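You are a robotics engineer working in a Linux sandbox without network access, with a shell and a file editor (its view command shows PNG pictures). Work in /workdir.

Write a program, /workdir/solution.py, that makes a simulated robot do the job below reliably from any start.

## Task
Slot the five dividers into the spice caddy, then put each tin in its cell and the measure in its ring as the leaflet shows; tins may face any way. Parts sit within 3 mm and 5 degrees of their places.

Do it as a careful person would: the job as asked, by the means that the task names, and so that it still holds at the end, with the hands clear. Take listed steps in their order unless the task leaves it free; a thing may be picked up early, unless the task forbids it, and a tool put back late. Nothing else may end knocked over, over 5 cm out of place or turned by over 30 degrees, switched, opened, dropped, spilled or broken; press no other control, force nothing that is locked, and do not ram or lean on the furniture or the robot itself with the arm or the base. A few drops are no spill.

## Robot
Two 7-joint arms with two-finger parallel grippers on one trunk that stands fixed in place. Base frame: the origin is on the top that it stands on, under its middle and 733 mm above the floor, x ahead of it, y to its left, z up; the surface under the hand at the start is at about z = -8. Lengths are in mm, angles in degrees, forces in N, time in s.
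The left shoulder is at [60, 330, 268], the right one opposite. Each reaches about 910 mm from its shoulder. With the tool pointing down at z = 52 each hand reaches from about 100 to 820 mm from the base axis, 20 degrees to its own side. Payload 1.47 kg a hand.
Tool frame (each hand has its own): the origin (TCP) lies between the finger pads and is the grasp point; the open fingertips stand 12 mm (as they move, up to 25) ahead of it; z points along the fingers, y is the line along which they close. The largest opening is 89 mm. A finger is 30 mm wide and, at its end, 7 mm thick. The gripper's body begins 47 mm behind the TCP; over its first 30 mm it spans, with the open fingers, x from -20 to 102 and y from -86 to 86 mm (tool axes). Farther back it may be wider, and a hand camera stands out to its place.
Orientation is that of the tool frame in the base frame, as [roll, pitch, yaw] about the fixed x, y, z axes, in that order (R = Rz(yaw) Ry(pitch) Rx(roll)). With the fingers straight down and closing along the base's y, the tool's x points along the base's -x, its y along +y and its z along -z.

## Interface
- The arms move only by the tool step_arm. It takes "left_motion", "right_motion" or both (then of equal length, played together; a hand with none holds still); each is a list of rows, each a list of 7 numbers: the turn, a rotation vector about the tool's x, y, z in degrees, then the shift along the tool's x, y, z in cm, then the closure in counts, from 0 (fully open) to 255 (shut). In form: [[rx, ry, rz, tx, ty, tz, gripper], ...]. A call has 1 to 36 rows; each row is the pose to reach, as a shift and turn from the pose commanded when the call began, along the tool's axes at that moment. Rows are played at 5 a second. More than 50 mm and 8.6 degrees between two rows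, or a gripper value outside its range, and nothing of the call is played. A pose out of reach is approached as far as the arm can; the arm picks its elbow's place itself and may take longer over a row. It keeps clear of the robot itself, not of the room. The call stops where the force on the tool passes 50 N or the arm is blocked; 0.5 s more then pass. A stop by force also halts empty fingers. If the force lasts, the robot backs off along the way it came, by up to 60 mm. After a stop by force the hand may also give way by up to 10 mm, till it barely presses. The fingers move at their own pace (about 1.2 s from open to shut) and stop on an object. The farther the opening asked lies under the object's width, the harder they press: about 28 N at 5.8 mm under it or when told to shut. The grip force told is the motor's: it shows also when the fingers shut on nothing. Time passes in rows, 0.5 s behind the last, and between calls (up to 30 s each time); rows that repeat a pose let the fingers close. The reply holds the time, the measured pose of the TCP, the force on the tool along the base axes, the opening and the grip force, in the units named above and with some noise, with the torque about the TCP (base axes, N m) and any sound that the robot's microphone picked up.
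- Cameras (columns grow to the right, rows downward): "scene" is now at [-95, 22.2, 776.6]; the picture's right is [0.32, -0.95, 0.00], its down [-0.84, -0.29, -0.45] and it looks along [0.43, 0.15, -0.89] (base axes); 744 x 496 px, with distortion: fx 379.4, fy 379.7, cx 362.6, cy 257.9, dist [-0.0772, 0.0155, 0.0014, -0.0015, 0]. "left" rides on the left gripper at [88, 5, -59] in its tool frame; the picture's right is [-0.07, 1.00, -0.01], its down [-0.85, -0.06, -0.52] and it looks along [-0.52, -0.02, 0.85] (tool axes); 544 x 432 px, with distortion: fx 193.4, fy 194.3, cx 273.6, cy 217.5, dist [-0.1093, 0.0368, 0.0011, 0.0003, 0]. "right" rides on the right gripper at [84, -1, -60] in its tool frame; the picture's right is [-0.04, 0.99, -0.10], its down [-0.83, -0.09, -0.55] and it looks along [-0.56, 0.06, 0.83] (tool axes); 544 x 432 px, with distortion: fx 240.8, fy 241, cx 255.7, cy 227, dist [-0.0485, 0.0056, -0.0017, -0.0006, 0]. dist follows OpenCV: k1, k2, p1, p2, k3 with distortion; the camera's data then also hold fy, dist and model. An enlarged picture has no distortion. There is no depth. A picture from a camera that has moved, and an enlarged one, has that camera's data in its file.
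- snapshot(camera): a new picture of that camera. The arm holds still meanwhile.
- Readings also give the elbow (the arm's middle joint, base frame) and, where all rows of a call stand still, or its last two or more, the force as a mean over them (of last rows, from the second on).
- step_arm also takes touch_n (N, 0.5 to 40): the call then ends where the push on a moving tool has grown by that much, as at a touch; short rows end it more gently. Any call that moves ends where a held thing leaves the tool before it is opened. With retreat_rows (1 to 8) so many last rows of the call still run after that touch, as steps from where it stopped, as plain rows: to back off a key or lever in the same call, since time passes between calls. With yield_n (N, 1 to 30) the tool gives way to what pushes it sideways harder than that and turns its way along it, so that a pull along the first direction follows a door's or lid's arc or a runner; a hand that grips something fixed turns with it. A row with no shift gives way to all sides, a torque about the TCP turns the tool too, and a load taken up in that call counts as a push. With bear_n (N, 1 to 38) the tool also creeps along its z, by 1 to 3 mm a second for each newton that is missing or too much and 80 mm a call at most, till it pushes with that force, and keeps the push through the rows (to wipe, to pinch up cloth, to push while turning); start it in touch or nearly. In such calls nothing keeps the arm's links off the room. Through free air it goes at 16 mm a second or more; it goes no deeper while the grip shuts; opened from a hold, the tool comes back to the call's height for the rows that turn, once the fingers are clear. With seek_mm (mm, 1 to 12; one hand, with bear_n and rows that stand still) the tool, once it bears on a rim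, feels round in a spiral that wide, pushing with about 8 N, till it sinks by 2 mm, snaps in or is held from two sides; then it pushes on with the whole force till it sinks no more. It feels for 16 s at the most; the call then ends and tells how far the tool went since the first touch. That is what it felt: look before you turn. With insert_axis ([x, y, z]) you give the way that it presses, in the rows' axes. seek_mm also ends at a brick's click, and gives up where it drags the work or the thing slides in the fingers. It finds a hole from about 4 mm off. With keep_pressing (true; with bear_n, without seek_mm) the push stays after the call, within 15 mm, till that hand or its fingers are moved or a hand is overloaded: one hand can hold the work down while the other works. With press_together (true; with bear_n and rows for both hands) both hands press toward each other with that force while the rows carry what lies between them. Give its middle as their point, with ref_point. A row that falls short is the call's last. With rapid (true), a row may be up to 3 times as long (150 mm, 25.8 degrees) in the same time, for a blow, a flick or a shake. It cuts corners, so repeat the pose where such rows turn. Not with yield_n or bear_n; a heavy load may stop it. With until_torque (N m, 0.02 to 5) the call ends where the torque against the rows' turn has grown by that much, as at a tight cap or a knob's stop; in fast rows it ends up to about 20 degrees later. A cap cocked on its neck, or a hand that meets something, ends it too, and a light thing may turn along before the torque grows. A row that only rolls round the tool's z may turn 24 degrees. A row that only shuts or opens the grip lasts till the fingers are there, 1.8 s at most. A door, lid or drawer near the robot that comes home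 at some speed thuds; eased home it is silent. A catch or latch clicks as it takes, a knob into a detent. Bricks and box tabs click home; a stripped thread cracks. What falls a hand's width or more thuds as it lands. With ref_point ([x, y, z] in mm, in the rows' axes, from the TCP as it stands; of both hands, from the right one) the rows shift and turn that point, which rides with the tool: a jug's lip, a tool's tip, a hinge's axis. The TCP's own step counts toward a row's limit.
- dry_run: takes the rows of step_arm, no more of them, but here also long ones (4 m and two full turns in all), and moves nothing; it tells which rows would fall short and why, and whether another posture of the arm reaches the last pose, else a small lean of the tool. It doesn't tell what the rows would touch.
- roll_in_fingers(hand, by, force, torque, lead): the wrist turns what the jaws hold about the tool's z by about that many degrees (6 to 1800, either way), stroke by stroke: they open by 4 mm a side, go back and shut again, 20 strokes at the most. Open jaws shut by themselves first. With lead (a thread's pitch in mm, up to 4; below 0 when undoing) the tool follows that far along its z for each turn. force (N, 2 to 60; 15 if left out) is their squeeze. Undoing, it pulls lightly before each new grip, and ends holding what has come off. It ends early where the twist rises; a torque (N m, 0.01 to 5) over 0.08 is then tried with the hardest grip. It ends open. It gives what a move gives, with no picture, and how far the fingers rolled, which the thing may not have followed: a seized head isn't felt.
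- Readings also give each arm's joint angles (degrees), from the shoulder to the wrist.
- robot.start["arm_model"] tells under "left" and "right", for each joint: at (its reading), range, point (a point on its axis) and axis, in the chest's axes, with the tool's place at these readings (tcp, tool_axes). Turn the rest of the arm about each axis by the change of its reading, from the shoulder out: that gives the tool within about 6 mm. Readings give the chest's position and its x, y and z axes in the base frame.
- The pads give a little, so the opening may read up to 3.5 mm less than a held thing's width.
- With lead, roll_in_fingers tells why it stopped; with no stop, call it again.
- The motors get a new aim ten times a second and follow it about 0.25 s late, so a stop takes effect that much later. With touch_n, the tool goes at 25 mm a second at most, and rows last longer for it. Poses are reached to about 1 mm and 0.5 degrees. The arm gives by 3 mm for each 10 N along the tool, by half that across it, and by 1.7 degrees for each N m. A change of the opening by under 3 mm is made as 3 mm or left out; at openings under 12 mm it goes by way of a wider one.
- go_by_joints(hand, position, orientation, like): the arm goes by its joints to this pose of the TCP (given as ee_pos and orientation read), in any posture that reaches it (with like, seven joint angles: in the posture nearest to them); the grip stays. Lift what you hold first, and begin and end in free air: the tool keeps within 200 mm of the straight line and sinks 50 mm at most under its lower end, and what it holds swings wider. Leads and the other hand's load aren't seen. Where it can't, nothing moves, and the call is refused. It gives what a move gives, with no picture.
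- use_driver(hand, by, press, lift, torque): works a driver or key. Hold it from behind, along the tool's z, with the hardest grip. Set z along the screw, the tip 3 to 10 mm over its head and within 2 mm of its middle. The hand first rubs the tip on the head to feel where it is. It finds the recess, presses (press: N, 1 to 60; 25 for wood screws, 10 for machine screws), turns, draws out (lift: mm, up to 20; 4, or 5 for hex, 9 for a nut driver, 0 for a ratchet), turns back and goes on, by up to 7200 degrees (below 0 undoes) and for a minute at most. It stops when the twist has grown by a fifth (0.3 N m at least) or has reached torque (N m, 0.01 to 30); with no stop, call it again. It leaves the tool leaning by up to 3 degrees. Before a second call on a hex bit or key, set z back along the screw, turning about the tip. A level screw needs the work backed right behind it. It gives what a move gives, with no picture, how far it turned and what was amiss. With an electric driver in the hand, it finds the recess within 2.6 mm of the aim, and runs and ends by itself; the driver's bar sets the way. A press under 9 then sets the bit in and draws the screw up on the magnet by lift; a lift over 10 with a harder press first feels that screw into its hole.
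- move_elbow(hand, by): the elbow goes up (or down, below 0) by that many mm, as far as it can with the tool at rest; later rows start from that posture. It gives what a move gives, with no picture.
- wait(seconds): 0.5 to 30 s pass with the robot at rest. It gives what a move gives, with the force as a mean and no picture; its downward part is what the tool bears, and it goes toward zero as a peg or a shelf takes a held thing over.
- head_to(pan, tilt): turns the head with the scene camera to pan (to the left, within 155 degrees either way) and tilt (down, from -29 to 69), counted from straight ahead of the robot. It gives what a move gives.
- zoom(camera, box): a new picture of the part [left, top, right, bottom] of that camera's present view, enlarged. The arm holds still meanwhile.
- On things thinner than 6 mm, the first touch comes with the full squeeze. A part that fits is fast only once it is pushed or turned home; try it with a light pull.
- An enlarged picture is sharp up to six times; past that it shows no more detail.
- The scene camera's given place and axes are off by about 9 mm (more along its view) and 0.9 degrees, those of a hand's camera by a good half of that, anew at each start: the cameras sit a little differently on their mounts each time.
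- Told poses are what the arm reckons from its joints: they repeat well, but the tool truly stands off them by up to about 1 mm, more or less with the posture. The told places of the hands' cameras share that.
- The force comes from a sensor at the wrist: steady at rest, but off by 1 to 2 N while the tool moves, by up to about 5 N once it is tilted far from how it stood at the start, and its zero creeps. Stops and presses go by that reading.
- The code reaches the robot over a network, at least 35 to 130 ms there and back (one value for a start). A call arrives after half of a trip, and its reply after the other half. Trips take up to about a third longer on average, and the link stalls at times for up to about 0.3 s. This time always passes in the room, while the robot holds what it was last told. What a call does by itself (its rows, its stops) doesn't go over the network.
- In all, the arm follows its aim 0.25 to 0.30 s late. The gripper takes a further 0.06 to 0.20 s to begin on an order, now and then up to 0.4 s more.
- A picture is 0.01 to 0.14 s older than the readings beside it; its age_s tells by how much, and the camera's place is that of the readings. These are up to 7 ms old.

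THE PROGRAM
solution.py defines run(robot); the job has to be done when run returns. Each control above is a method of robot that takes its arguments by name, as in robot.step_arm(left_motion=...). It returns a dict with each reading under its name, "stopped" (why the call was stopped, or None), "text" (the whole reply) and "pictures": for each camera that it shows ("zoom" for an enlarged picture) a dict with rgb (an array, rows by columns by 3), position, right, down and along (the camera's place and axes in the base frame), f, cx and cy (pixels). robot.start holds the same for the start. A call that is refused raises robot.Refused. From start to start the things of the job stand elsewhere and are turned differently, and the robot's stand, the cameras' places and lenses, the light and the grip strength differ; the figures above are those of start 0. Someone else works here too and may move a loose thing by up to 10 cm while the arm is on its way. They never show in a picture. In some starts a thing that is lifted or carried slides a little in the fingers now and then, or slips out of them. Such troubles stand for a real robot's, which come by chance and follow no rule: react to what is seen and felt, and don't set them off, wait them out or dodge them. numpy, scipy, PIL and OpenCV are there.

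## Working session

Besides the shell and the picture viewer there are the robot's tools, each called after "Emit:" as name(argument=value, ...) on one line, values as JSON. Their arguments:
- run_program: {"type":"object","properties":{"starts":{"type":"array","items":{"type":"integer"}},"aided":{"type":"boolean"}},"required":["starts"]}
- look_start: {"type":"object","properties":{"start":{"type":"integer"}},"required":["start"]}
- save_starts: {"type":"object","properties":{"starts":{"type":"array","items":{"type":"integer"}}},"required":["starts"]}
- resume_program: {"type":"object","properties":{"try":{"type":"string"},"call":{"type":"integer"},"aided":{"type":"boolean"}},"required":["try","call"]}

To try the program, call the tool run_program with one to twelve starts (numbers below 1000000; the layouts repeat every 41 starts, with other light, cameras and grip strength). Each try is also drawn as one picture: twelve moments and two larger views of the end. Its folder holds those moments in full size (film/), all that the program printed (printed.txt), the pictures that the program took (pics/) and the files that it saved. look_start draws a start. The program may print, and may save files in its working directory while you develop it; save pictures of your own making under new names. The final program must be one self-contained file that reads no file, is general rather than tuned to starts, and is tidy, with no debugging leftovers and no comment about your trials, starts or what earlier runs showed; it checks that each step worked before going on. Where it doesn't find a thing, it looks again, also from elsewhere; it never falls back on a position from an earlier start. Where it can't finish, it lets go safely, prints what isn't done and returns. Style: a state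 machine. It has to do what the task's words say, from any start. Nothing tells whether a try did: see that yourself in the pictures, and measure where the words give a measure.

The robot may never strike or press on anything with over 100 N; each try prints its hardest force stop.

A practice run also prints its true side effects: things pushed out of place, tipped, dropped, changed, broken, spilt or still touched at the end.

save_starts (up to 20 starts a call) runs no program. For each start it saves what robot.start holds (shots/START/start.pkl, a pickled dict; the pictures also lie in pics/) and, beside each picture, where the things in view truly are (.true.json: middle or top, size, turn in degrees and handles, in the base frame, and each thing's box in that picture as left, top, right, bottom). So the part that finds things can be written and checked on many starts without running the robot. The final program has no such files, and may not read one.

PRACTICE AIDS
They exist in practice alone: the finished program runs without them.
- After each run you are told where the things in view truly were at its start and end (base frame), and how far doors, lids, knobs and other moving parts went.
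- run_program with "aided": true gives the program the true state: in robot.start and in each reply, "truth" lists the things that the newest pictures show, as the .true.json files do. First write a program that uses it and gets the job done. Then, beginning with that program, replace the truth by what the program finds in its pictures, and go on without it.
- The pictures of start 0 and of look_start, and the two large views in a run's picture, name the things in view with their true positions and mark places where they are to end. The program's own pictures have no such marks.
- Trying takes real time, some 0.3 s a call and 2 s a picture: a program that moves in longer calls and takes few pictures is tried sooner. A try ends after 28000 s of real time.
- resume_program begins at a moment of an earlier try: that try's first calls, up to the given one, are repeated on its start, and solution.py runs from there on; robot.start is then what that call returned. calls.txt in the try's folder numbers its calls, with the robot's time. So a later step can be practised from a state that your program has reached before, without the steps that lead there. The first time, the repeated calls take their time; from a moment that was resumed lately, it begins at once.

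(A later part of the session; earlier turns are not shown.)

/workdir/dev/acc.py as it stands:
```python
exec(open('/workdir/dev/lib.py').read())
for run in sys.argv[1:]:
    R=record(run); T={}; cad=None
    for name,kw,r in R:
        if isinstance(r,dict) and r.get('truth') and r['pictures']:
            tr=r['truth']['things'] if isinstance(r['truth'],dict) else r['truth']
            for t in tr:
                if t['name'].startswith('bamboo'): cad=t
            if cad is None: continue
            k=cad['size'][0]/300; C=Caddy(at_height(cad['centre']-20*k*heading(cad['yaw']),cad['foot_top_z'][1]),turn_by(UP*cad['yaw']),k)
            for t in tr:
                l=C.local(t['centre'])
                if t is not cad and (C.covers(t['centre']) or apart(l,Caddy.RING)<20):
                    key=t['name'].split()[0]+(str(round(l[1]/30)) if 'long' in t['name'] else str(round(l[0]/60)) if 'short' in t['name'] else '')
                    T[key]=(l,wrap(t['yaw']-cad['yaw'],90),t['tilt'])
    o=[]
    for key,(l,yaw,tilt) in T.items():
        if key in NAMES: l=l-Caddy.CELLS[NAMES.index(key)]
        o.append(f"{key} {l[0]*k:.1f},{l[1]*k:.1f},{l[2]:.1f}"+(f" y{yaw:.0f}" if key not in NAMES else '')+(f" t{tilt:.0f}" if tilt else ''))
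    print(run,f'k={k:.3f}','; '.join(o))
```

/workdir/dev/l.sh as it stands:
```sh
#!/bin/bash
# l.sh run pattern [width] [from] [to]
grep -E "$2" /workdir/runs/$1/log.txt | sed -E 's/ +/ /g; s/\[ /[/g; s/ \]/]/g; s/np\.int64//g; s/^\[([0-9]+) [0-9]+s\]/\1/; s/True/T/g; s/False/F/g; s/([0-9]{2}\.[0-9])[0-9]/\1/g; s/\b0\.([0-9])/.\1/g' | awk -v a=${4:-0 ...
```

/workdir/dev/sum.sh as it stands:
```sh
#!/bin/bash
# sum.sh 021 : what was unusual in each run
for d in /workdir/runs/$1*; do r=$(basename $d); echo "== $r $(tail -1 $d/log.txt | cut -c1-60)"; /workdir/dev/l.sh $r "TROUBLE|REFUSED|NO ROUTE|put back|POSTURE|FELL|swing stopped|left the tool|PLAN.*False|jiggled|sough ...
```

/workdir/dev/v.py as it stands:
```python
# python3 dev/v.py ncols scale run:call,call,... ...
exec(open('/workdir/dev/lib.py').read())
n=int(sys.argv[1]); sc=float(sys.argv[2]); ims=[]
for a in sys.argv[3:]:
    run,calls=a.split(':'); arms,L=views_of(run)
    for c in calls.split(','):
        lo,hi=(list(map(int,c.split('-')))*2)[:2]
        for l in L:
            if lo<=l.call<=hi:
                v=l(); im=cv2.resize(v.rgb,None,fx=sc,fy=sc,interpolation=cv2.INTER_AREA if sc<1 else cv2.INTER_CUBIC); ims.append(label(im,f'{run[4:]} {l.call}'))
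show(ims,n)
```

Emit:
run_program(starts=[22,37,15,20,38,40], aided=true)

```text
start 22: the program ran to its end; ended at 1175 s after 803 calls; force stops 0; side effects: none; picture: runs/023_start22/film.png
truly, at the start (base frame, mm): bamboo spice caddy middle [303.0, 211.0, 10.0], turned -82.0 degrees; long caddy divider middle [294.0, 661.0, 9.0], turned 173.0 degrees; long caddy divider middle [307.0, 617.0, 9.0], turned 6.0 degrees; short caddy divider middle [312.0, 571.0, 9.0], turned -174.0 degrees; short caddy divider middle [317.0, 526.0, 9.0], turned -174.0 degrees; short caddy divider middle [341.0, 477.0, 9.0], turned 171.0 degrees; caraway tin middle [391.0, -187.0, 23.0], turned -132.0 degrees; cayenne tin middle [127.0, -220.0, 19.0], turned 154.0 degrees; cinnamon tin middle [335.0, -133.0, 23.0], turned -4.0 degrees; fennel tin middle [473.0, -176.0, 23.0], turned 64.0 degrees; garlic tin middle [435.0, -15.0, 23.0], turned 97.0 degrees; juniper tin middle [130.0, -53.0, 19.0], turned 140.0 degrees; nigella tin middle [374.0, -18.0, 23.0], turned 88.0 degrees; oregano tin middle [273.0, -114.0, 23.0], turned -169.0 degrees; paprika tin middle [143.0, -136.0, 19.0], turned -162.0 degrees; poppy tin middle [456.0, -114.0, 23.0], turned -99.0 degrees
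truly, at the end (base frame, mm): bamboo spice caddy middle [369.0, 237.0, 10.0], turned -83.0 degrees; long caddy divider middle [337.0, 253.0, 15.0], turned 97.0 degrees; long caddy divider middle [397.0, 261.0, 15.0], turned -83.0 degrees; short caddy divider middle [359.0, 317.0, 15.0], turned -173.0 degrees; short caddy divider middle [375.0, 197.0, 15.0], turned -173.0 degrees; short caddy divider middle [367.0, 257.0, 15.0], turned -173.0 degrees; caraway tin middle [415.0, 356.0, 29.0], turned -43.0 degrees; cayenne tin middle [423.0, 296.0, 29.0], turned 34.0 degrees; cinnamon tin middle [431.0, 236.0, 29.0], turned 41.0 degrees; fennel tin middle [438.0, 175.0, 29.0], turned 63.0 degrees; garlic tin middle [355.0, 348.0, 29.0], turned 120.0 degrees; juniper tin middle [363.0, 287.0, 29.0], turned -175.0 degrees; nigella tin middle [371.0, 227.0, 29.0], turned 96.0 degrees; oregano tin middle [378.0, 166.0, 29.0], turned -132.0 degrees; paprika tin middle [294.0, 340.0, 29.0], turned 171.0 degrees; poppy tin middle [302.0, 280.0, 29.0], turned -76.0 degrees
The caddy is complete.

start 37: the program ran to its end; ended at 1523 s after 940 calls; force stops 0; side effects: none; picture: runs/023_start37/film.png
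truly, at the start (base frame, mm): bamboo spice caddy middle [650.0, -93.0, -164.0], turned -170.0 degrees; long caddy divider middle [685.0, -565.0, -165.0], turned 7.0 degrees; long caddy divider middle [679.0, -519.0, -165.0], turned -162.0 degrees; short caddy divider middle [664.0, -451.0, -165.0], turned 6.0 degrees; short caddy divider middle [668.0, -426.0, -165.0], turned 7.0 degrees; short caddy divider middle [674.0, -386.0, -165.0], turned 2.0 degrees; caraway tin middle [510.0, 261.0, -151.0], turned 36.0 degrees; cayenne tin middle [511.0, 111.0, -151.0], turned -90.0 degrees; cinnamon tin middle [453.0, 106.0, -151.0], turned -36.0 degrees; fennel tin middle [640.0, 203.0, -151.0], turned -48.0 degrees; garlic tin middle [397.0, 253.0, -151.0], turned 60.0 degrees; juniper tin middle [752.0, 275.0, -155.0], turned -46.0 degrees; nigella tin middle [565.0, 281.0, -151.0], turned 73.0 degrees; oregano tin middle [583.0, 192.0, -151.0], turned 115.0 degrees; paprika tin middle [523.0, 174.0, -151.0], turned -54.0 degrees; poppy tin middle [619.0, 313.0, -151.0], turned -12.0 degrees
truly, at the end (base frame, mm): bamboo spice caddy middle [667.0, -96.0, -164.0], turned -175.0 degrees; long caddy divider middle [685.0, -63.0, -159.0], turned 5.0 degrees; long caddy divider middle [690.0, -125.0, -159.0], turned -175.0 degrees; short caddy divider middle [625.0, -99.0, -159.0], turned 95.0 degrees; short caddy divider middle [687.0, -94.0, -159.0], turned 95.0 degrees; short caddy divider middle [750.0, -89.0, -159.0], turned 95.0 degrees; caraway tin middle [784.0, -145.0, -144.0], turned -12.0 degrees; cayenne tin middle [722.0, -150.0, -144.0], turned -109.0 degrees; cinnamon tin middle [660.0, -158.0, -144.0], turned -106.0 degrees; fennel tin middle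 [599.0, -164.0, -144.0], turned -65.0 degrees; garlic tin middle [780.0, -85.0, -144.0], turned 46.0 degrees; juniper tin middle [715.0, -89.0, -144.0], turned -78.0 degrees; nigella tin middle [653.0, -96.0, -144.0], turned 38.0 degrees; oregano tin middle [591.0, -102.0, -144.0], turned 84.0 degrees; paprika tin middle [773.0, -17.0, -144.0], turned -64.0 degrees; poppy tin middle [707.0, -25.0, -144.0], turned -49.0 degrees
Giving up: the measure did not go down into its place.
Giving up: the right arm was stopped on its way.
Not done: measure

start 15: the program ran to its end; ended at 1235 s after 828 calls; force stops 0; side effects: none; picture: runs/023_start15/film.png
truly, at the start (base frame, mm): bamboo spice caddy middle [620.0, -7.0, -156.0], turned -9.0 degrees; long caddy divider middle [489.0, -411.0, -157.0], turned -13.0 degrees; long caddy divider middle [502.0, -385.0, -157.0], turned -17.0 degrees; short caddy divider middle [515.0, -342.0, -157.0], turned -17.0 degrees; short caddy divider middle [528.0, -298.0, -157.0], turned -3.0 degrees; short caddy divider middle [541.0, -255.0, -157.0], turned 163.0 degrees; caraway tin middle [546.0, 398.0, -143.0], turned 66.0 degrees; cayenne tin middle [714.0, 217.0, -143.0], turned 13.0 degrees; cinnamon tin middle [507.0, 354.0, -143.0], turned 112.0 degrees; fennel tin middle [850.0, 224.0, -147.0], turned 80.0 degrees; garlic tin middle [584.0, 222.0, -143.0], turned -80.0 degrees; juniper tin middle [841.0, 305.0, -147.0], turned -16.0 degrees; nigella tin middle [826.0, 131.0, -147.0], turned -168.0 degrees; oregano tin middle [639.0, 411.0, -143.0], turned -51.0 degrees; paprika tin middle [644.0, 332.0, -143.0], turned 131.0 degrees; poppy tin middle [762.0, 372.0, -143.0], turned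 166.0 degrees
truly, at the end (base frame, mm): bamboo spice caddy middle [621.0, -6.0, -156.0], turned -9.0 degrees; long caddy divider middle [606.0, 27.0, -151.0], turned -9.0 degrees; long caddy divider middle [597.0, -33.0, -151.0], turned -9.0 degrees; short caddy divider middle [601.0, -3.0, -151.0], turned 81.0 degrees; short caddy divider middle [661.0, -12.0, -151.0], turned 81.0 degrees; short caddy divider middle [542.0, 7.0, -151.0], turned -99.0 degrees; caraway tin middle [522.0, 71.0, -137.0], turned 26.0 degrees; cayenne tin middle [581.0, 61.0, -137.0], turned -4.0 degrees; cinnamon tin middle [642.0, 52.0, -137.0], turned 65.0 degrees; fennel tin middle [699.0, 42.0, -137.0], turned 55.0 degrees; garlic tin middle [511.0, 12.0, -137.0], turned -118.0 degrees; juniper tin middle [571.0, 2.0, -137.0], turned 31.0 degrees; nigella tin middle [631.0, -8.0, -137.0], turned -82.0 degrees; oregano tin middle [691.0, -18.0, -137.0], turned -127.0 degrees; paprika tin middle [501.0, -48.0, -137.0], turned 76.0 degrees; poppy tin middle [562.0, -57.0, -137.0], turned 112.0 degrees
The caddy is complete.

start 20: the program ran to its end; ended at 3295 s after 1774 calls; force stops 0; side effects: none; picture: runs/023_start20/film.png
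truly, at the start (base frame, mm): bamboo spice caddy middle [521.0, -18.0, -160.0], turned -103.0 degrees; long caddy divider middle [528.0, -467.0, -161.0], turned -10.0 degrees; long caddy divider middle [527.0, -416.0, -161.0], turned -5.0 degrees; short caddy divider middle [531.0, -373.0, -161.0], turned -175.0 degrees; short caddy divider middle [535.0, -329.0, -161.0], turned -5.0 degrees; short caddy divider middle [538.0, -285.0, -161.0], turned -5.0 degrees; caraway tin middle [545.0, 388.0, -147.0], turned 116.0 degrees; cayenne tin middle [639.0, 320.0, -147.0], turned 129.0 degrees; cinnamon tin middle [478.0, 380.0, -147.0], turned 70.0 degrees; fennel tin middle [465.0, 291.0, -147.0], turned -86.0 degrees; garlic tin middle [695.0, 278.0, -147.0], turned 28.0 degrees; juniper tin middle [837.0, 240.0, -151.0], turned -92.0 degrees; nigella tin middle [787.0, 394.0, -151.0], turned -48.0 degrees; oregano tin middle [442.0, 195.0, -147.0], turned 121.0 degrees; paprika tin middle [676.0, 373.0, -147.0], turned -42.0 degrees; poppy tin middle [568.0, 201.0, -147.0], turned -67.0 degrees
truly, at the end (base frame, mm): bamboo spice caddy middle [521.0, -18.0, -160.0], turned -103.0 degrees; long caddy divider middle [555.0, -6.0, -155.0], turned 77.0 degrees; long caddy divider middle [497.0, 8.0, -155.0], turned 77.0 degrees; short caddy divider middle [512.0, -55.0, -155.0], turned 167.0 degrees; short caddy divider middle [539.0, 58.0, -155.0], turned -13.0 degrees; short caddy divider middle [526.0, 1.0, -155.0], turned -13.0 degrees; caraway tin middle [603.0, 73.0, -141.0], turned 5.0 degrees; cayenne tin middle [590.0, 17.0, -141.0], turned 41.0 degrees; cinnamon tin middle [577.0, -40.0, -141.0], turned -14.0 degrees; fennel tin middle [564.0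, -99.0, -141.0], turned -121.0 degrees; garlic tin middle [545.0, 86.0, -141.0], turned -23.0 degrees; juniper tin middle [531.0, 29.0, -141.0], turned -112.0 degrees; nigella tin middle [524.0, -28.0, -141.0], turned -110.0 degrees; oregano tin middle [506.0, -85.0, -141.0], turned 85.0 degrees; paprika tin middle [676.0, 373.0, -147.0], turned -42.0 degrees; poppy tin middle [568.0, 201.0, -147.0], turned -67.0 degrees
Giving up: no part can be brought to the place of tin 3 of row 2.
Not done: tin 3 of row 2, tin 1 of row 3, tin 2 of row 3, tin 3 of row 3, tin 4 of row 3, measure

start 38: the program ran to its end; ended at 964 s after 706 calls; force stops 0; side effects: none; picture: runs/023_start38/film.png
truly, at the start (base frame, mm): bamboo spice caddy middle [574.0, 20.0, -166.0], turned -12.0 degrees; long caddy divider middle [564.0, -453.0, -167.0], turned 2.0 degrees; long caddy divider middle [563.0, -410.0, -167.0], turned -166.0 degrees; short caddy divider middle [561.0, -367.0, -167.0], turned 2.0 degrees; short caddy divider middle [560.0, -324.0, -167.0], turned 172.0 degrees; short caddy divider middle [570.0, -283.0, -167.0], turned -9.0 degrees; caraway tin middle [383.0, 207.0, -153.0], turned -159.0 degrees; cayenne tin middle [390.0, 293.0, -153.0], turned 73.0 degrees; cinnamon tin middle [555.0, 218.0, -153.0], turned -36.0 degrees; fennel tin middle [733.0, 232.0, -157.0], turned -74.0 degrees; garlic tin middle [588.0, 291.0, -153.0], turned -23.0 degrees; juniper tin middle [721.0, 308.0, -157.0], turned 90.0 degrees; nigella tin middle [607.0, 402.0, -153.0], turned 162.0 degrees; oregano tin middle [416.0, 373.0, -153.0], turned -23.0 degrees; paprika tin middle [476.0, 295.0, -153.0], turned 166.0 degrees; poppy tin middle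 [487.0, 207.0, -153.0], turned 153.0 degrees
truly, at the end (base frame, mm): bamboo spice caddy middle [575.0, 21.0, -166.0], turned -12.0 degrees; long caddy divider middle [563.0, 53.0, -161.0], turned -12.0 degrees; long caddy divider middle [551.0, -3.0, -161.0], turned 168.0 degrees; short caddy divider middle [613.0, 13.0, -161.0], turned 78.0 degrees; short caddy divider middle [556.0, 25.0, -161.0], turned -102.0 degrees; short caddy divider middle [501.0, 37.0, -161.0], turned 78.0 degrees; caraway tin middle [484.0, 98.0, -147.0], turned 159.0 degrees; cayenne tin middle [541.0, 87.0, -147.0], turned 53.0 degrees; cinnamon tin middle [597.0, 74.0, -147.0], turned -48.0 degrees; fennel tin middle [653.0, 63.0, -147.0], turned -93.0 degrees; garlic tin middle [472.0, 42.0, -147.0], turned 18.0 degrees; juniper tin middle [528.0, 31.0, -147.0], turned 33.0 degrees; nigella tin middle [584.0, 19.0, -147.0], turned 97.0 degrees; oregano tin middle [641.0, 6.0, -147.0], turned -103.0 degrees; paprika tin middle [461.0, -14.0, -147.0], turned 116.0 degrees; poppy tin middle [517.0, -25.0, -147.0], turned 112.0 degrees
The caddy is complete.

start 40: the program ran to its end; ended at 1032 s after 727 calls; force stops 0; side effects: none; picture: runs/023_start40/film.png
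truly, at the start (base frame, mm): bamboo spice caddy middle [578.0, -173.0, -164.0], turned 6.0 degrees; long caddy divider middle [603.0, -581.0, -165.0], turned 172.0 degrees; long caddy divider middle [601.0, -538.0, -165.0], turned 3.0 degrees; short caddy divider middle [600.0, -496.0, -165.0], turned 3.0 degrees; short caddy divider middle [598.0, -435.0, -165.0], turned 5.0 degrees; short caddy divider middle [602.0, -400.0, -165.0], turned 3.0 degrees; caraway tin middle [457.0, 185.0, -151.0], turned -152.0 degrees; cayenne tin middle [745.0, 274.0, -155.0], turned -14.0 degrees; cinnamon tin middle [403.0, 173.0, -151.0], turned 84.0 degrees; fennel tin middle [435.0, 247.0, -151.0], turned -82.0 degrees; garlic tin middle [558.0, 100.0, -151.0], turned -98.0 degrees; juniper tin middle [615.0, 111.0, -151.0], turned -7.0 degrees; nigella tin middle [380.0, 239.0, -151.0], turned -55.0 degrees; oregano tin middle [533.0, 172.0, -151.0], turned 175.0 degrees; paprika tin middle [531.0, 283.0, -151.0], turned -160.0 degrees; poppy tin middle [416.0, 98.0, -151.0], turned -161.0 degrees
truly, at the end (base frame, mm): bamboo spice caddy middle [579.0, -172.0, -164.0], turned 6.0 degrees; long caddy divider middle [558.0, -146.0, -159.0], turned -175.0 degrees; long caddy divider middle [563.0, -202.0, -159.0], turned 6.0 degrees; short caddy divider middle [616.0, -168.0, -159.0], turned 96.0 degrees; short caddy divider middle [505.0, -179.0, -159.0], turned 96.0 degrees; short caddy divider middle [561.0, -173.0, -159.0], turned 96.0 degrees; caraway tin middle [471.0, -126.0, -146.0], turned -153.0 degrees; cayenne tin middle [528.0, -121.0, -146.0], turned -32.0 degrees; cinnamon tin middle [584.0, -114.0, -146.0], turned 82.0 degrees; fennel tin middle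 [640.0, -109.0, -146.0], turned -84.0 degrees; garlic tin middle [477.0, -181.0, -146.0], turned -31.0 degrees; juniper tin middle [534.0, -176.0, -146.0], turned -32.0 degrees; nigella tin middle [589.0, -171.0, -146.0], turned -64.0 degrees; oregano tin middle [646.0, -165.0, -146.0], turned -172.0 degrees; paprika tin middle [482.0, -238.0, -146.0], turned 168.0 degrees; poppy tin middle [538.0, -233.0, -146.0], turned -163.0 degrees
The caddy is complete.
```

```bash
cd /workdir; dev/l.sh 023_start20 "\] (calibrate|search|finish)" 40 | head -4; dev/l.sh 023_start20 "\] finish" 40; dev/sum.sh 023 110 12 | grep -v POSTURE; python3 dev/acc.py 023_start22 023_start15 023_start38 023_start40 023_start37 | cut -c1-200
```

```text
23 calibrate 140
53 calibrated right 8 [524.8 .41 -141.6]
83 calibrated left 7 [525.1 1.13 -141.2]
87 search 142
1773 finish 193
== 023_start15 [828 1235s] real 1873.6 cpu 94.24
478 TROUBLE the tin did not go down into its place
493 TROUBLE the tin did not go down into its place
503 put back [.91 -0. 3.61 -.1 .37 -.1] T
508 TROUBLE the tin is not where it was
545 TROUBLE the tin did not go down into its place
555 put back [2.94 -.88 -.72 -.4 .72 .1] T
== 023_start20 [1774 3294s] real 4618.42 cpu 967.16
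1 FELL SHORT left [517.1 313.8 380. -180. 0. -0.] [517.1 313.8 348.6 -180. -.2 -.1] [-6.6 32. 17.9 54.2 170.4 
490 stopped left stopped in row 4 (left hand): the held thing left the tool; the commanded pose is now the mea
490 TROUBLE the left arm did not get where it was sent
757 TROUBLE no part can be brought to the place of tin 3 of row 2
962 TROUBLE no part can be brought to the place of tin 3 of row 2
1166 TROUBLE no part can be brought to the place of tin 3 of row 2
1367 TROUBLE no part can be brought to the place of tin 3 of row 2
1570 TROUBLE no part can be brought to the place of tin 3 of row 2
1773 TROUBLE no part can be brought to the place of tin 3 of row 2
== 023_start22 [803 1175s] real 1591.42 cpu 80.62
74 TROUBLE the caddy could not be measured
665 stopped right stopped in row 4 (right hand): the held thing left the tool; the commanded pose is now the m
665 TROUBLE the right arm did not get where it was sent
== 023_start37 [940 1523s] real 2388.56 cpu 222.81
234 PLAN short divider short divider 3 right 25.2 F [674.1 -384.4 -141.9 2.2 -.01 -0.] [608.3 -99.5 -135.8 100
411 stopped right stopped in row 4 (right hand): the held thing left the tool; the commanded pose is now the m
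411 TROUBLE the right arm did not get where it was sent
523 stopped right stopped in row 4 (right hand): the held thing left the tool; the commanded pose is now the m
523 TROUBLE the right arm did not get where it was sent
771 PLAN measure spot right 19.1 F [845.4 -358.0 -131.2 0. 36. -0.] [571.9 183.8 -130.0 45. 36. -0.]
798 TROUBLE the measure did not go down into its place
818 TROUBLE the measure did not go down into its place
828 put back [1.17 -.43 2.85 .1 .4 -.1] T
830 PLAN measure spot right 18.0 F [845.0 -358.5 -130.4 0. 36. -0.] [515.8 162.6 -130.1 67.5 36. -0.]
853 TROUBLE the measure did not go down into its place
873 TROUBLE the measure did not go down into its place
== 023_start38 [706 964s] real 1502.63 cpu 73.33
== 023_start40 [727 1032s] real 1562.8 cpu 99.3
023_start22 k=1.010 long1 -0.2,30.7,-13.9 y0; long-1 0.4,-29.8,-13.9 y0; short1 60.6,1.1,-13.9 y0; short0 0.1,0.5,-13.9 y0; short-1 -60.4,-0.2,-13.9 y0; caraway -1.4,-0.4,0.0; cayenne -1.5,0.2,0.0; ci
023_start15 k=1.003 long1 0.1,30.2,-14.0 y0; long-1 0.6,-30.4,-14.0 y0; short1 60.5,0.3,-14.0 y0; short0 -0.2,-0.2,-14.0 y0; short-1 -60.0,0.5,-14.0 y0; fennel -0.7,-0.6,0.0; cinnamon 1.6,0.4,0.0; cay
023_start38 k=0.950 long1 0.6,28.8,-14.7 y0; long-1 0.5,-28.5,-14.7 y0; short1 57.8,0.1,-14.7 y0; short0 -0.4,-0.0,-14.7 y0; short-1 -56.7,0.3,-14.7 y0; fennel 1.1,0.3,0.0; cinnamon 1.0,-0.6,0.0; caye
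023_start40 k=0.940 long1 0.6,28.1,-13.8 y-1; long-1 -0.2,-28.2,-13.8 y0; short1 56.0,0.1,-13.8 y0; short0 0.8,0.9,-13.8 y0; short-1 -55.5,0.8,-13.8 y0; fennel 1.5,-0.1,0.0; cinnamon 1.6,0.8,0.0; caye
023_start37 k=1.033 long-1 0.8,-32.0,-14.5 y0; long0 53.3,12.5,211.0 y11 t20; long1 0.6,29.9,-14.5 y0; short1 62.1,-1.2,-14.5 y0; short-1 -61.9,-1.7,-14.5 y0; short0 0.1,-1.5,-14.5 y0; caraway -0.5,-1
```

```bash
cd /workdir && dev/l.sh 023_start20 "." 130 462 535 | grep -v "stopped"| cut -c1-130 | awk '!/found/ || /\[5[012].\.. -[23]/'; python3 dev/v.py 3 0.8 023_start20:476-504
```

```text
463 in hand [-1.08 -.44 -2.36] [0. -.1 -0.] 1.0 42.2 [.4 0. -.3]
465 caddy [-.03 -.23 -.17] .04 1.0 ((37), (51))
466 lower 
469 set_down 
470 ease 1.53 [-.5 .2 0.]
471 ease .03 [-.4 .1 -.1]
472 ease -.67 [-.6 .1 -2.1]
472 down [.5 .56 -.67 .04 .1 0.]
473 check 
477 caddy [-.28 .41 .06] -.03 1.0 ((39), (70))
477 CHECK tin 3 of row 2 [-1.41 2.72 1.53] 13.0 .73 [.76 .46 0.]
477 identify 193
477 choose 
477 PLAN tin tin 3 of row 2 left 5.42 T [520.8 -27.8 -104.3 29.4 .23 5.72] [517.3 -23.8 -106.3 -58.1 12. -0.]
477 approach 
485 close [-2.6 -1.19 -1.3] .0 .84
485 grasp 
489 grip 42.2 43.3 [.43 1.04 .11 .1 -.2 .1] [0. .3 .8]
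490 TROUBLE the left arm did not get where it was sent
490 recover 
495 caddy [-.29 .05 1.16] -.05 1.0 ((62), (77))
495 search 193
507 found tin [527.2 -22.0 -141.6] 7.77 .57 T
507 scanned [519.4 -27.3 -176.9] 3 [0, 0, 6, 1]
519 scanned [558.5 340.3 -176.9] 3 [0, 0, 6, 1]
529 scanned [513.4 -338.1 -176.9] 3 [0, 0, 6, 1]
```

View /tmp/m.png

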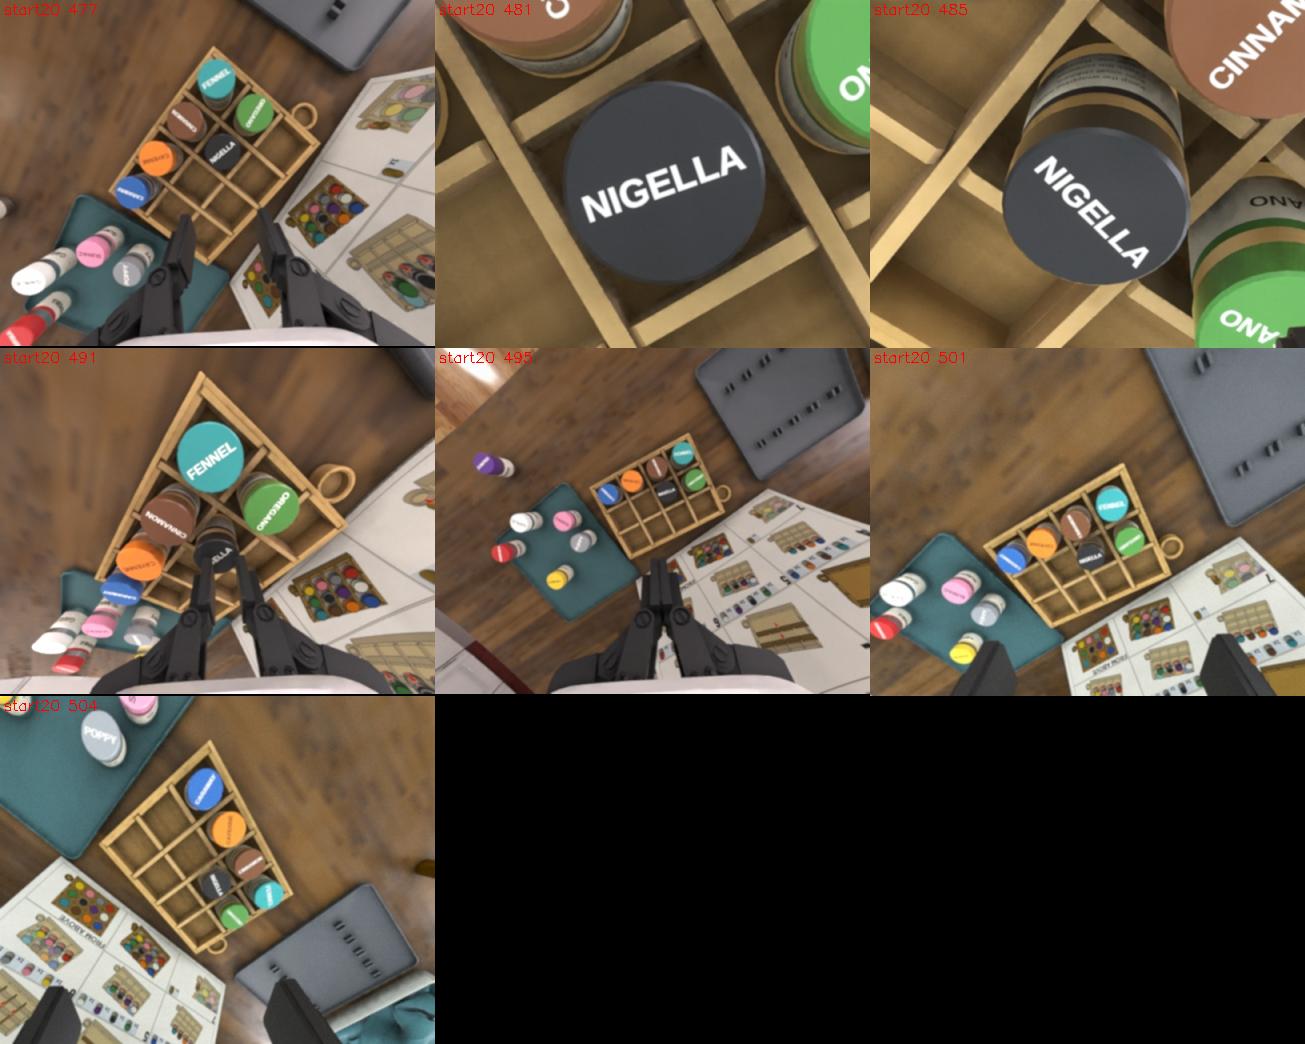

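```bash
cd /workdir && dev/l.sh 023_start37 "." 130 771 803 | grep -v "stopped left\|stopped right"| cut -c1-130; dev/l.sh 023_start37 "TROUBLE|swing st|put back" 260 900; echo; dev/l.sh 023_start15 "PLAN|close|grip|hand \[|caddy|ease|TROUBLE|put back|CHECK|stopped" 400 450 580 | sed -E 's/stopped in row.*(got|came) //' | awk '{ if (length($0)>150) print substr($0,1,20) " ... " substr($0,length($0)-65); else print }'; python3 dev/v.py 3 0.8 023_start15:470-479,494,508 023_start37:799
```

```text
771 caddy [-.33 .08 -.04] .04 .99 ((32), (44))
771 CHECK tin 4 of row 3 [.28 .04 .1] .0 1.0 [.3 .33 0.]
771 identify 185
771 choose 
771 PLAN measure spot right 19.1 F [845.4 -358.0 -131.2 0. 36. -0.] [571.9 183.8 -130.0 45. 36. -0.]
771 approach 
778 close [-.45 -.48 .77] .0 1.0
778 grasp 
781 grip 28.4 28.9 [.19 .34 .27 0. -.1 -.1] [1.1 .3 1.2]
783 carry 
786 in hand [.28 .24 2.33] [0. .02 0.] .91 28.4 [.3 -.1 -.4]
788 caddy [-2.41 -1.21 3.42] .42 .98 ((19), (35))
789 lower 
792 set_down 
792 work .0 F 5.82 [.7 .4 -.4] [.06 .02 0.]
793 work 1.8 T 5.92 [1.1 -.3 -3.] [.05 .05 -0.]
795 work 3.6 T 5.92 [2.3 1.6 -3.8] [.01 .13 -.01]
798 work 5.4 T 5.82 [2.2 1.7 -6.1] [.08 .13 .01]
798 TROUBLE the measure did not go down into its place
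798 recover 
803 caddy [-.39 -.14 .68] .06 1.0 ((38), (72))
803 carry 
909 TROUBLE the measure did not go down into its place
930 TROUBLE the measure did not go down into its place
931 swing stopped stopped (right hand): the held thing left the tool; the commanded pose is now the measured one [769. -104.3 -70. 29.2 34.5 1.2] [843.6 -358.0 -33.5 -0. 35.8 -0.]
931 TROUBLE the right arm was stopped on its way
936 put back [.23 -.09 -9.03 0. .07 .2] F

452 ease 2.07 [-.1 .2 -0.]
453 ease .77 [.1 -.2 .1]
454 ease .27 [.7 -.1 -2.1]
459 caddy [-.07 .26 -.03] -.03 1.0 ((54), (56))
459 CHECK tin 4 of row 2 [.47 -.18 -.12] .0 1.0 [.41 .02 0.]
459 PLAN tin tin 3 of row 2 left 4.93 T [819.1 133.1 -110.4 -15. 24. -0.] [624.9 -12.2 -101.5 35.9 24. -0.]
462 close [2.88 -2.21 2.21] 25.9 1.0
466 grip 45.3 44.8 [.25 -.08 .9 -.04 0. -0.] [-.2 -.3 .4]
471 in hand [2.82 -.84 -3.31] [0. -.06 0.] .78 45.3 [.2 0. -.5]
473 caddy [.08 .03 -.18] .03 .99 ((32), (41))
478 stopped left sto ... , as far along as th [617.2 -17.5 -78. 35.7 46.1 -0.] [-.7 -.1 .7]
478 TROUBLE the tin did not go down into its place
483 caddy [.12 .16 -.07] -.03 1.0 ((43), (72))
486 in hand [-.03 -.33 -.37] [-0. -.01 0.] .87 45.3 [-.4 .6 .2]
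488 caddy [-.27 -.07 .08] .02 1.0 ((32), (41))
493 stopped left sto ... ne, as far along as th [617.1 -17.1 -78. 35.8 45.9 .2] [-.3 0. .7]
493 TROUBLE the tin did not go down into its place
498 caddy [.1 .2 -.24] -.05 1.0 ((42), (72))
503 stopped left sto ... , as far along as t [835.2 227.1 -106.3 -7.6 46.3 -.1] [.5 .3 1.4]
503 put back [.91 -0. 3.61 -.1 .37 -.1] T
505 PLAN tin tin 3 of row 2 left 4.93 T [842.3 224.8 -110.4 -7.5 24. -0.] [625.0 -11.9 -101.9 35.9 24. -0.]
508 close [5.06 -6.83 1.11] 10.6 .16
508 TROUBLE the tin is not where it was
513 caddy [.56 -.11 .08] .03 1.0 ((60), (80))
526 PLAN tin tin 3 of row 2 left 14.0 T [864.5 205.3 -113.8 -7.5 46. -0.] [623.4 -17.6 -105.0 50.9 46. -0.]
530 close [-.63 -.93 -1.34] 11.9 .96
533 grip 45.9 44.8 [-.33 .16 .58 .2 -.03 -.19] [.2 0. .7]
538 in hand [.82 .5 -2.24] [-0. -.02 0.] .96 45.6 [1. .1 -.1]
540 caddy [-.66 -.11 .27] .01 1.0 ((32), (42))
545 stopped left sto ...  as far along as th [620.1 -16.9 -80.2 36.2 45.9 -.1] [-.3 0. 1.5]
545 TROUBLE the tin did not go down into its place
550 caddy [.37 .23 -.31] -.0 1.0 ((44), (72))
555 stopped left sto ... ne, as far along as t [839.1 220.8 -112.1 7.1 46.7 .1] [.1 -.4 .7]
555 put back [2.94 -.88 -.72 -.4 .72 .1] T
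557 PLAN tin tin 3 of row 2 left 4.93 T [842.3 224.8 -110.4 -7.5 24. -0.] [625.3 -11.9 -101.9 35.9 24. -0.]
560 close [3.51 -5.11 -4.27] .0 1.0
563 grip 44.4 44.8 [.27 .21 1.14 -.3 0. .1] [-.8 .7 2.9]
568 in hand [.92 -.07 .71] [0. -.12 0.] .95 44.4 [.1 0. .1]
570 caddy [-.5 .05 .33] .03 1.0 ((33), (44))
575 ease 2.39 [-.1 0. -.2]
576 ease .69 [-.2 -0. -.3]
577 ease -.61 [.1 -.3 -.2]
578 ease -.81 [1.6 .1 -2.2]
```

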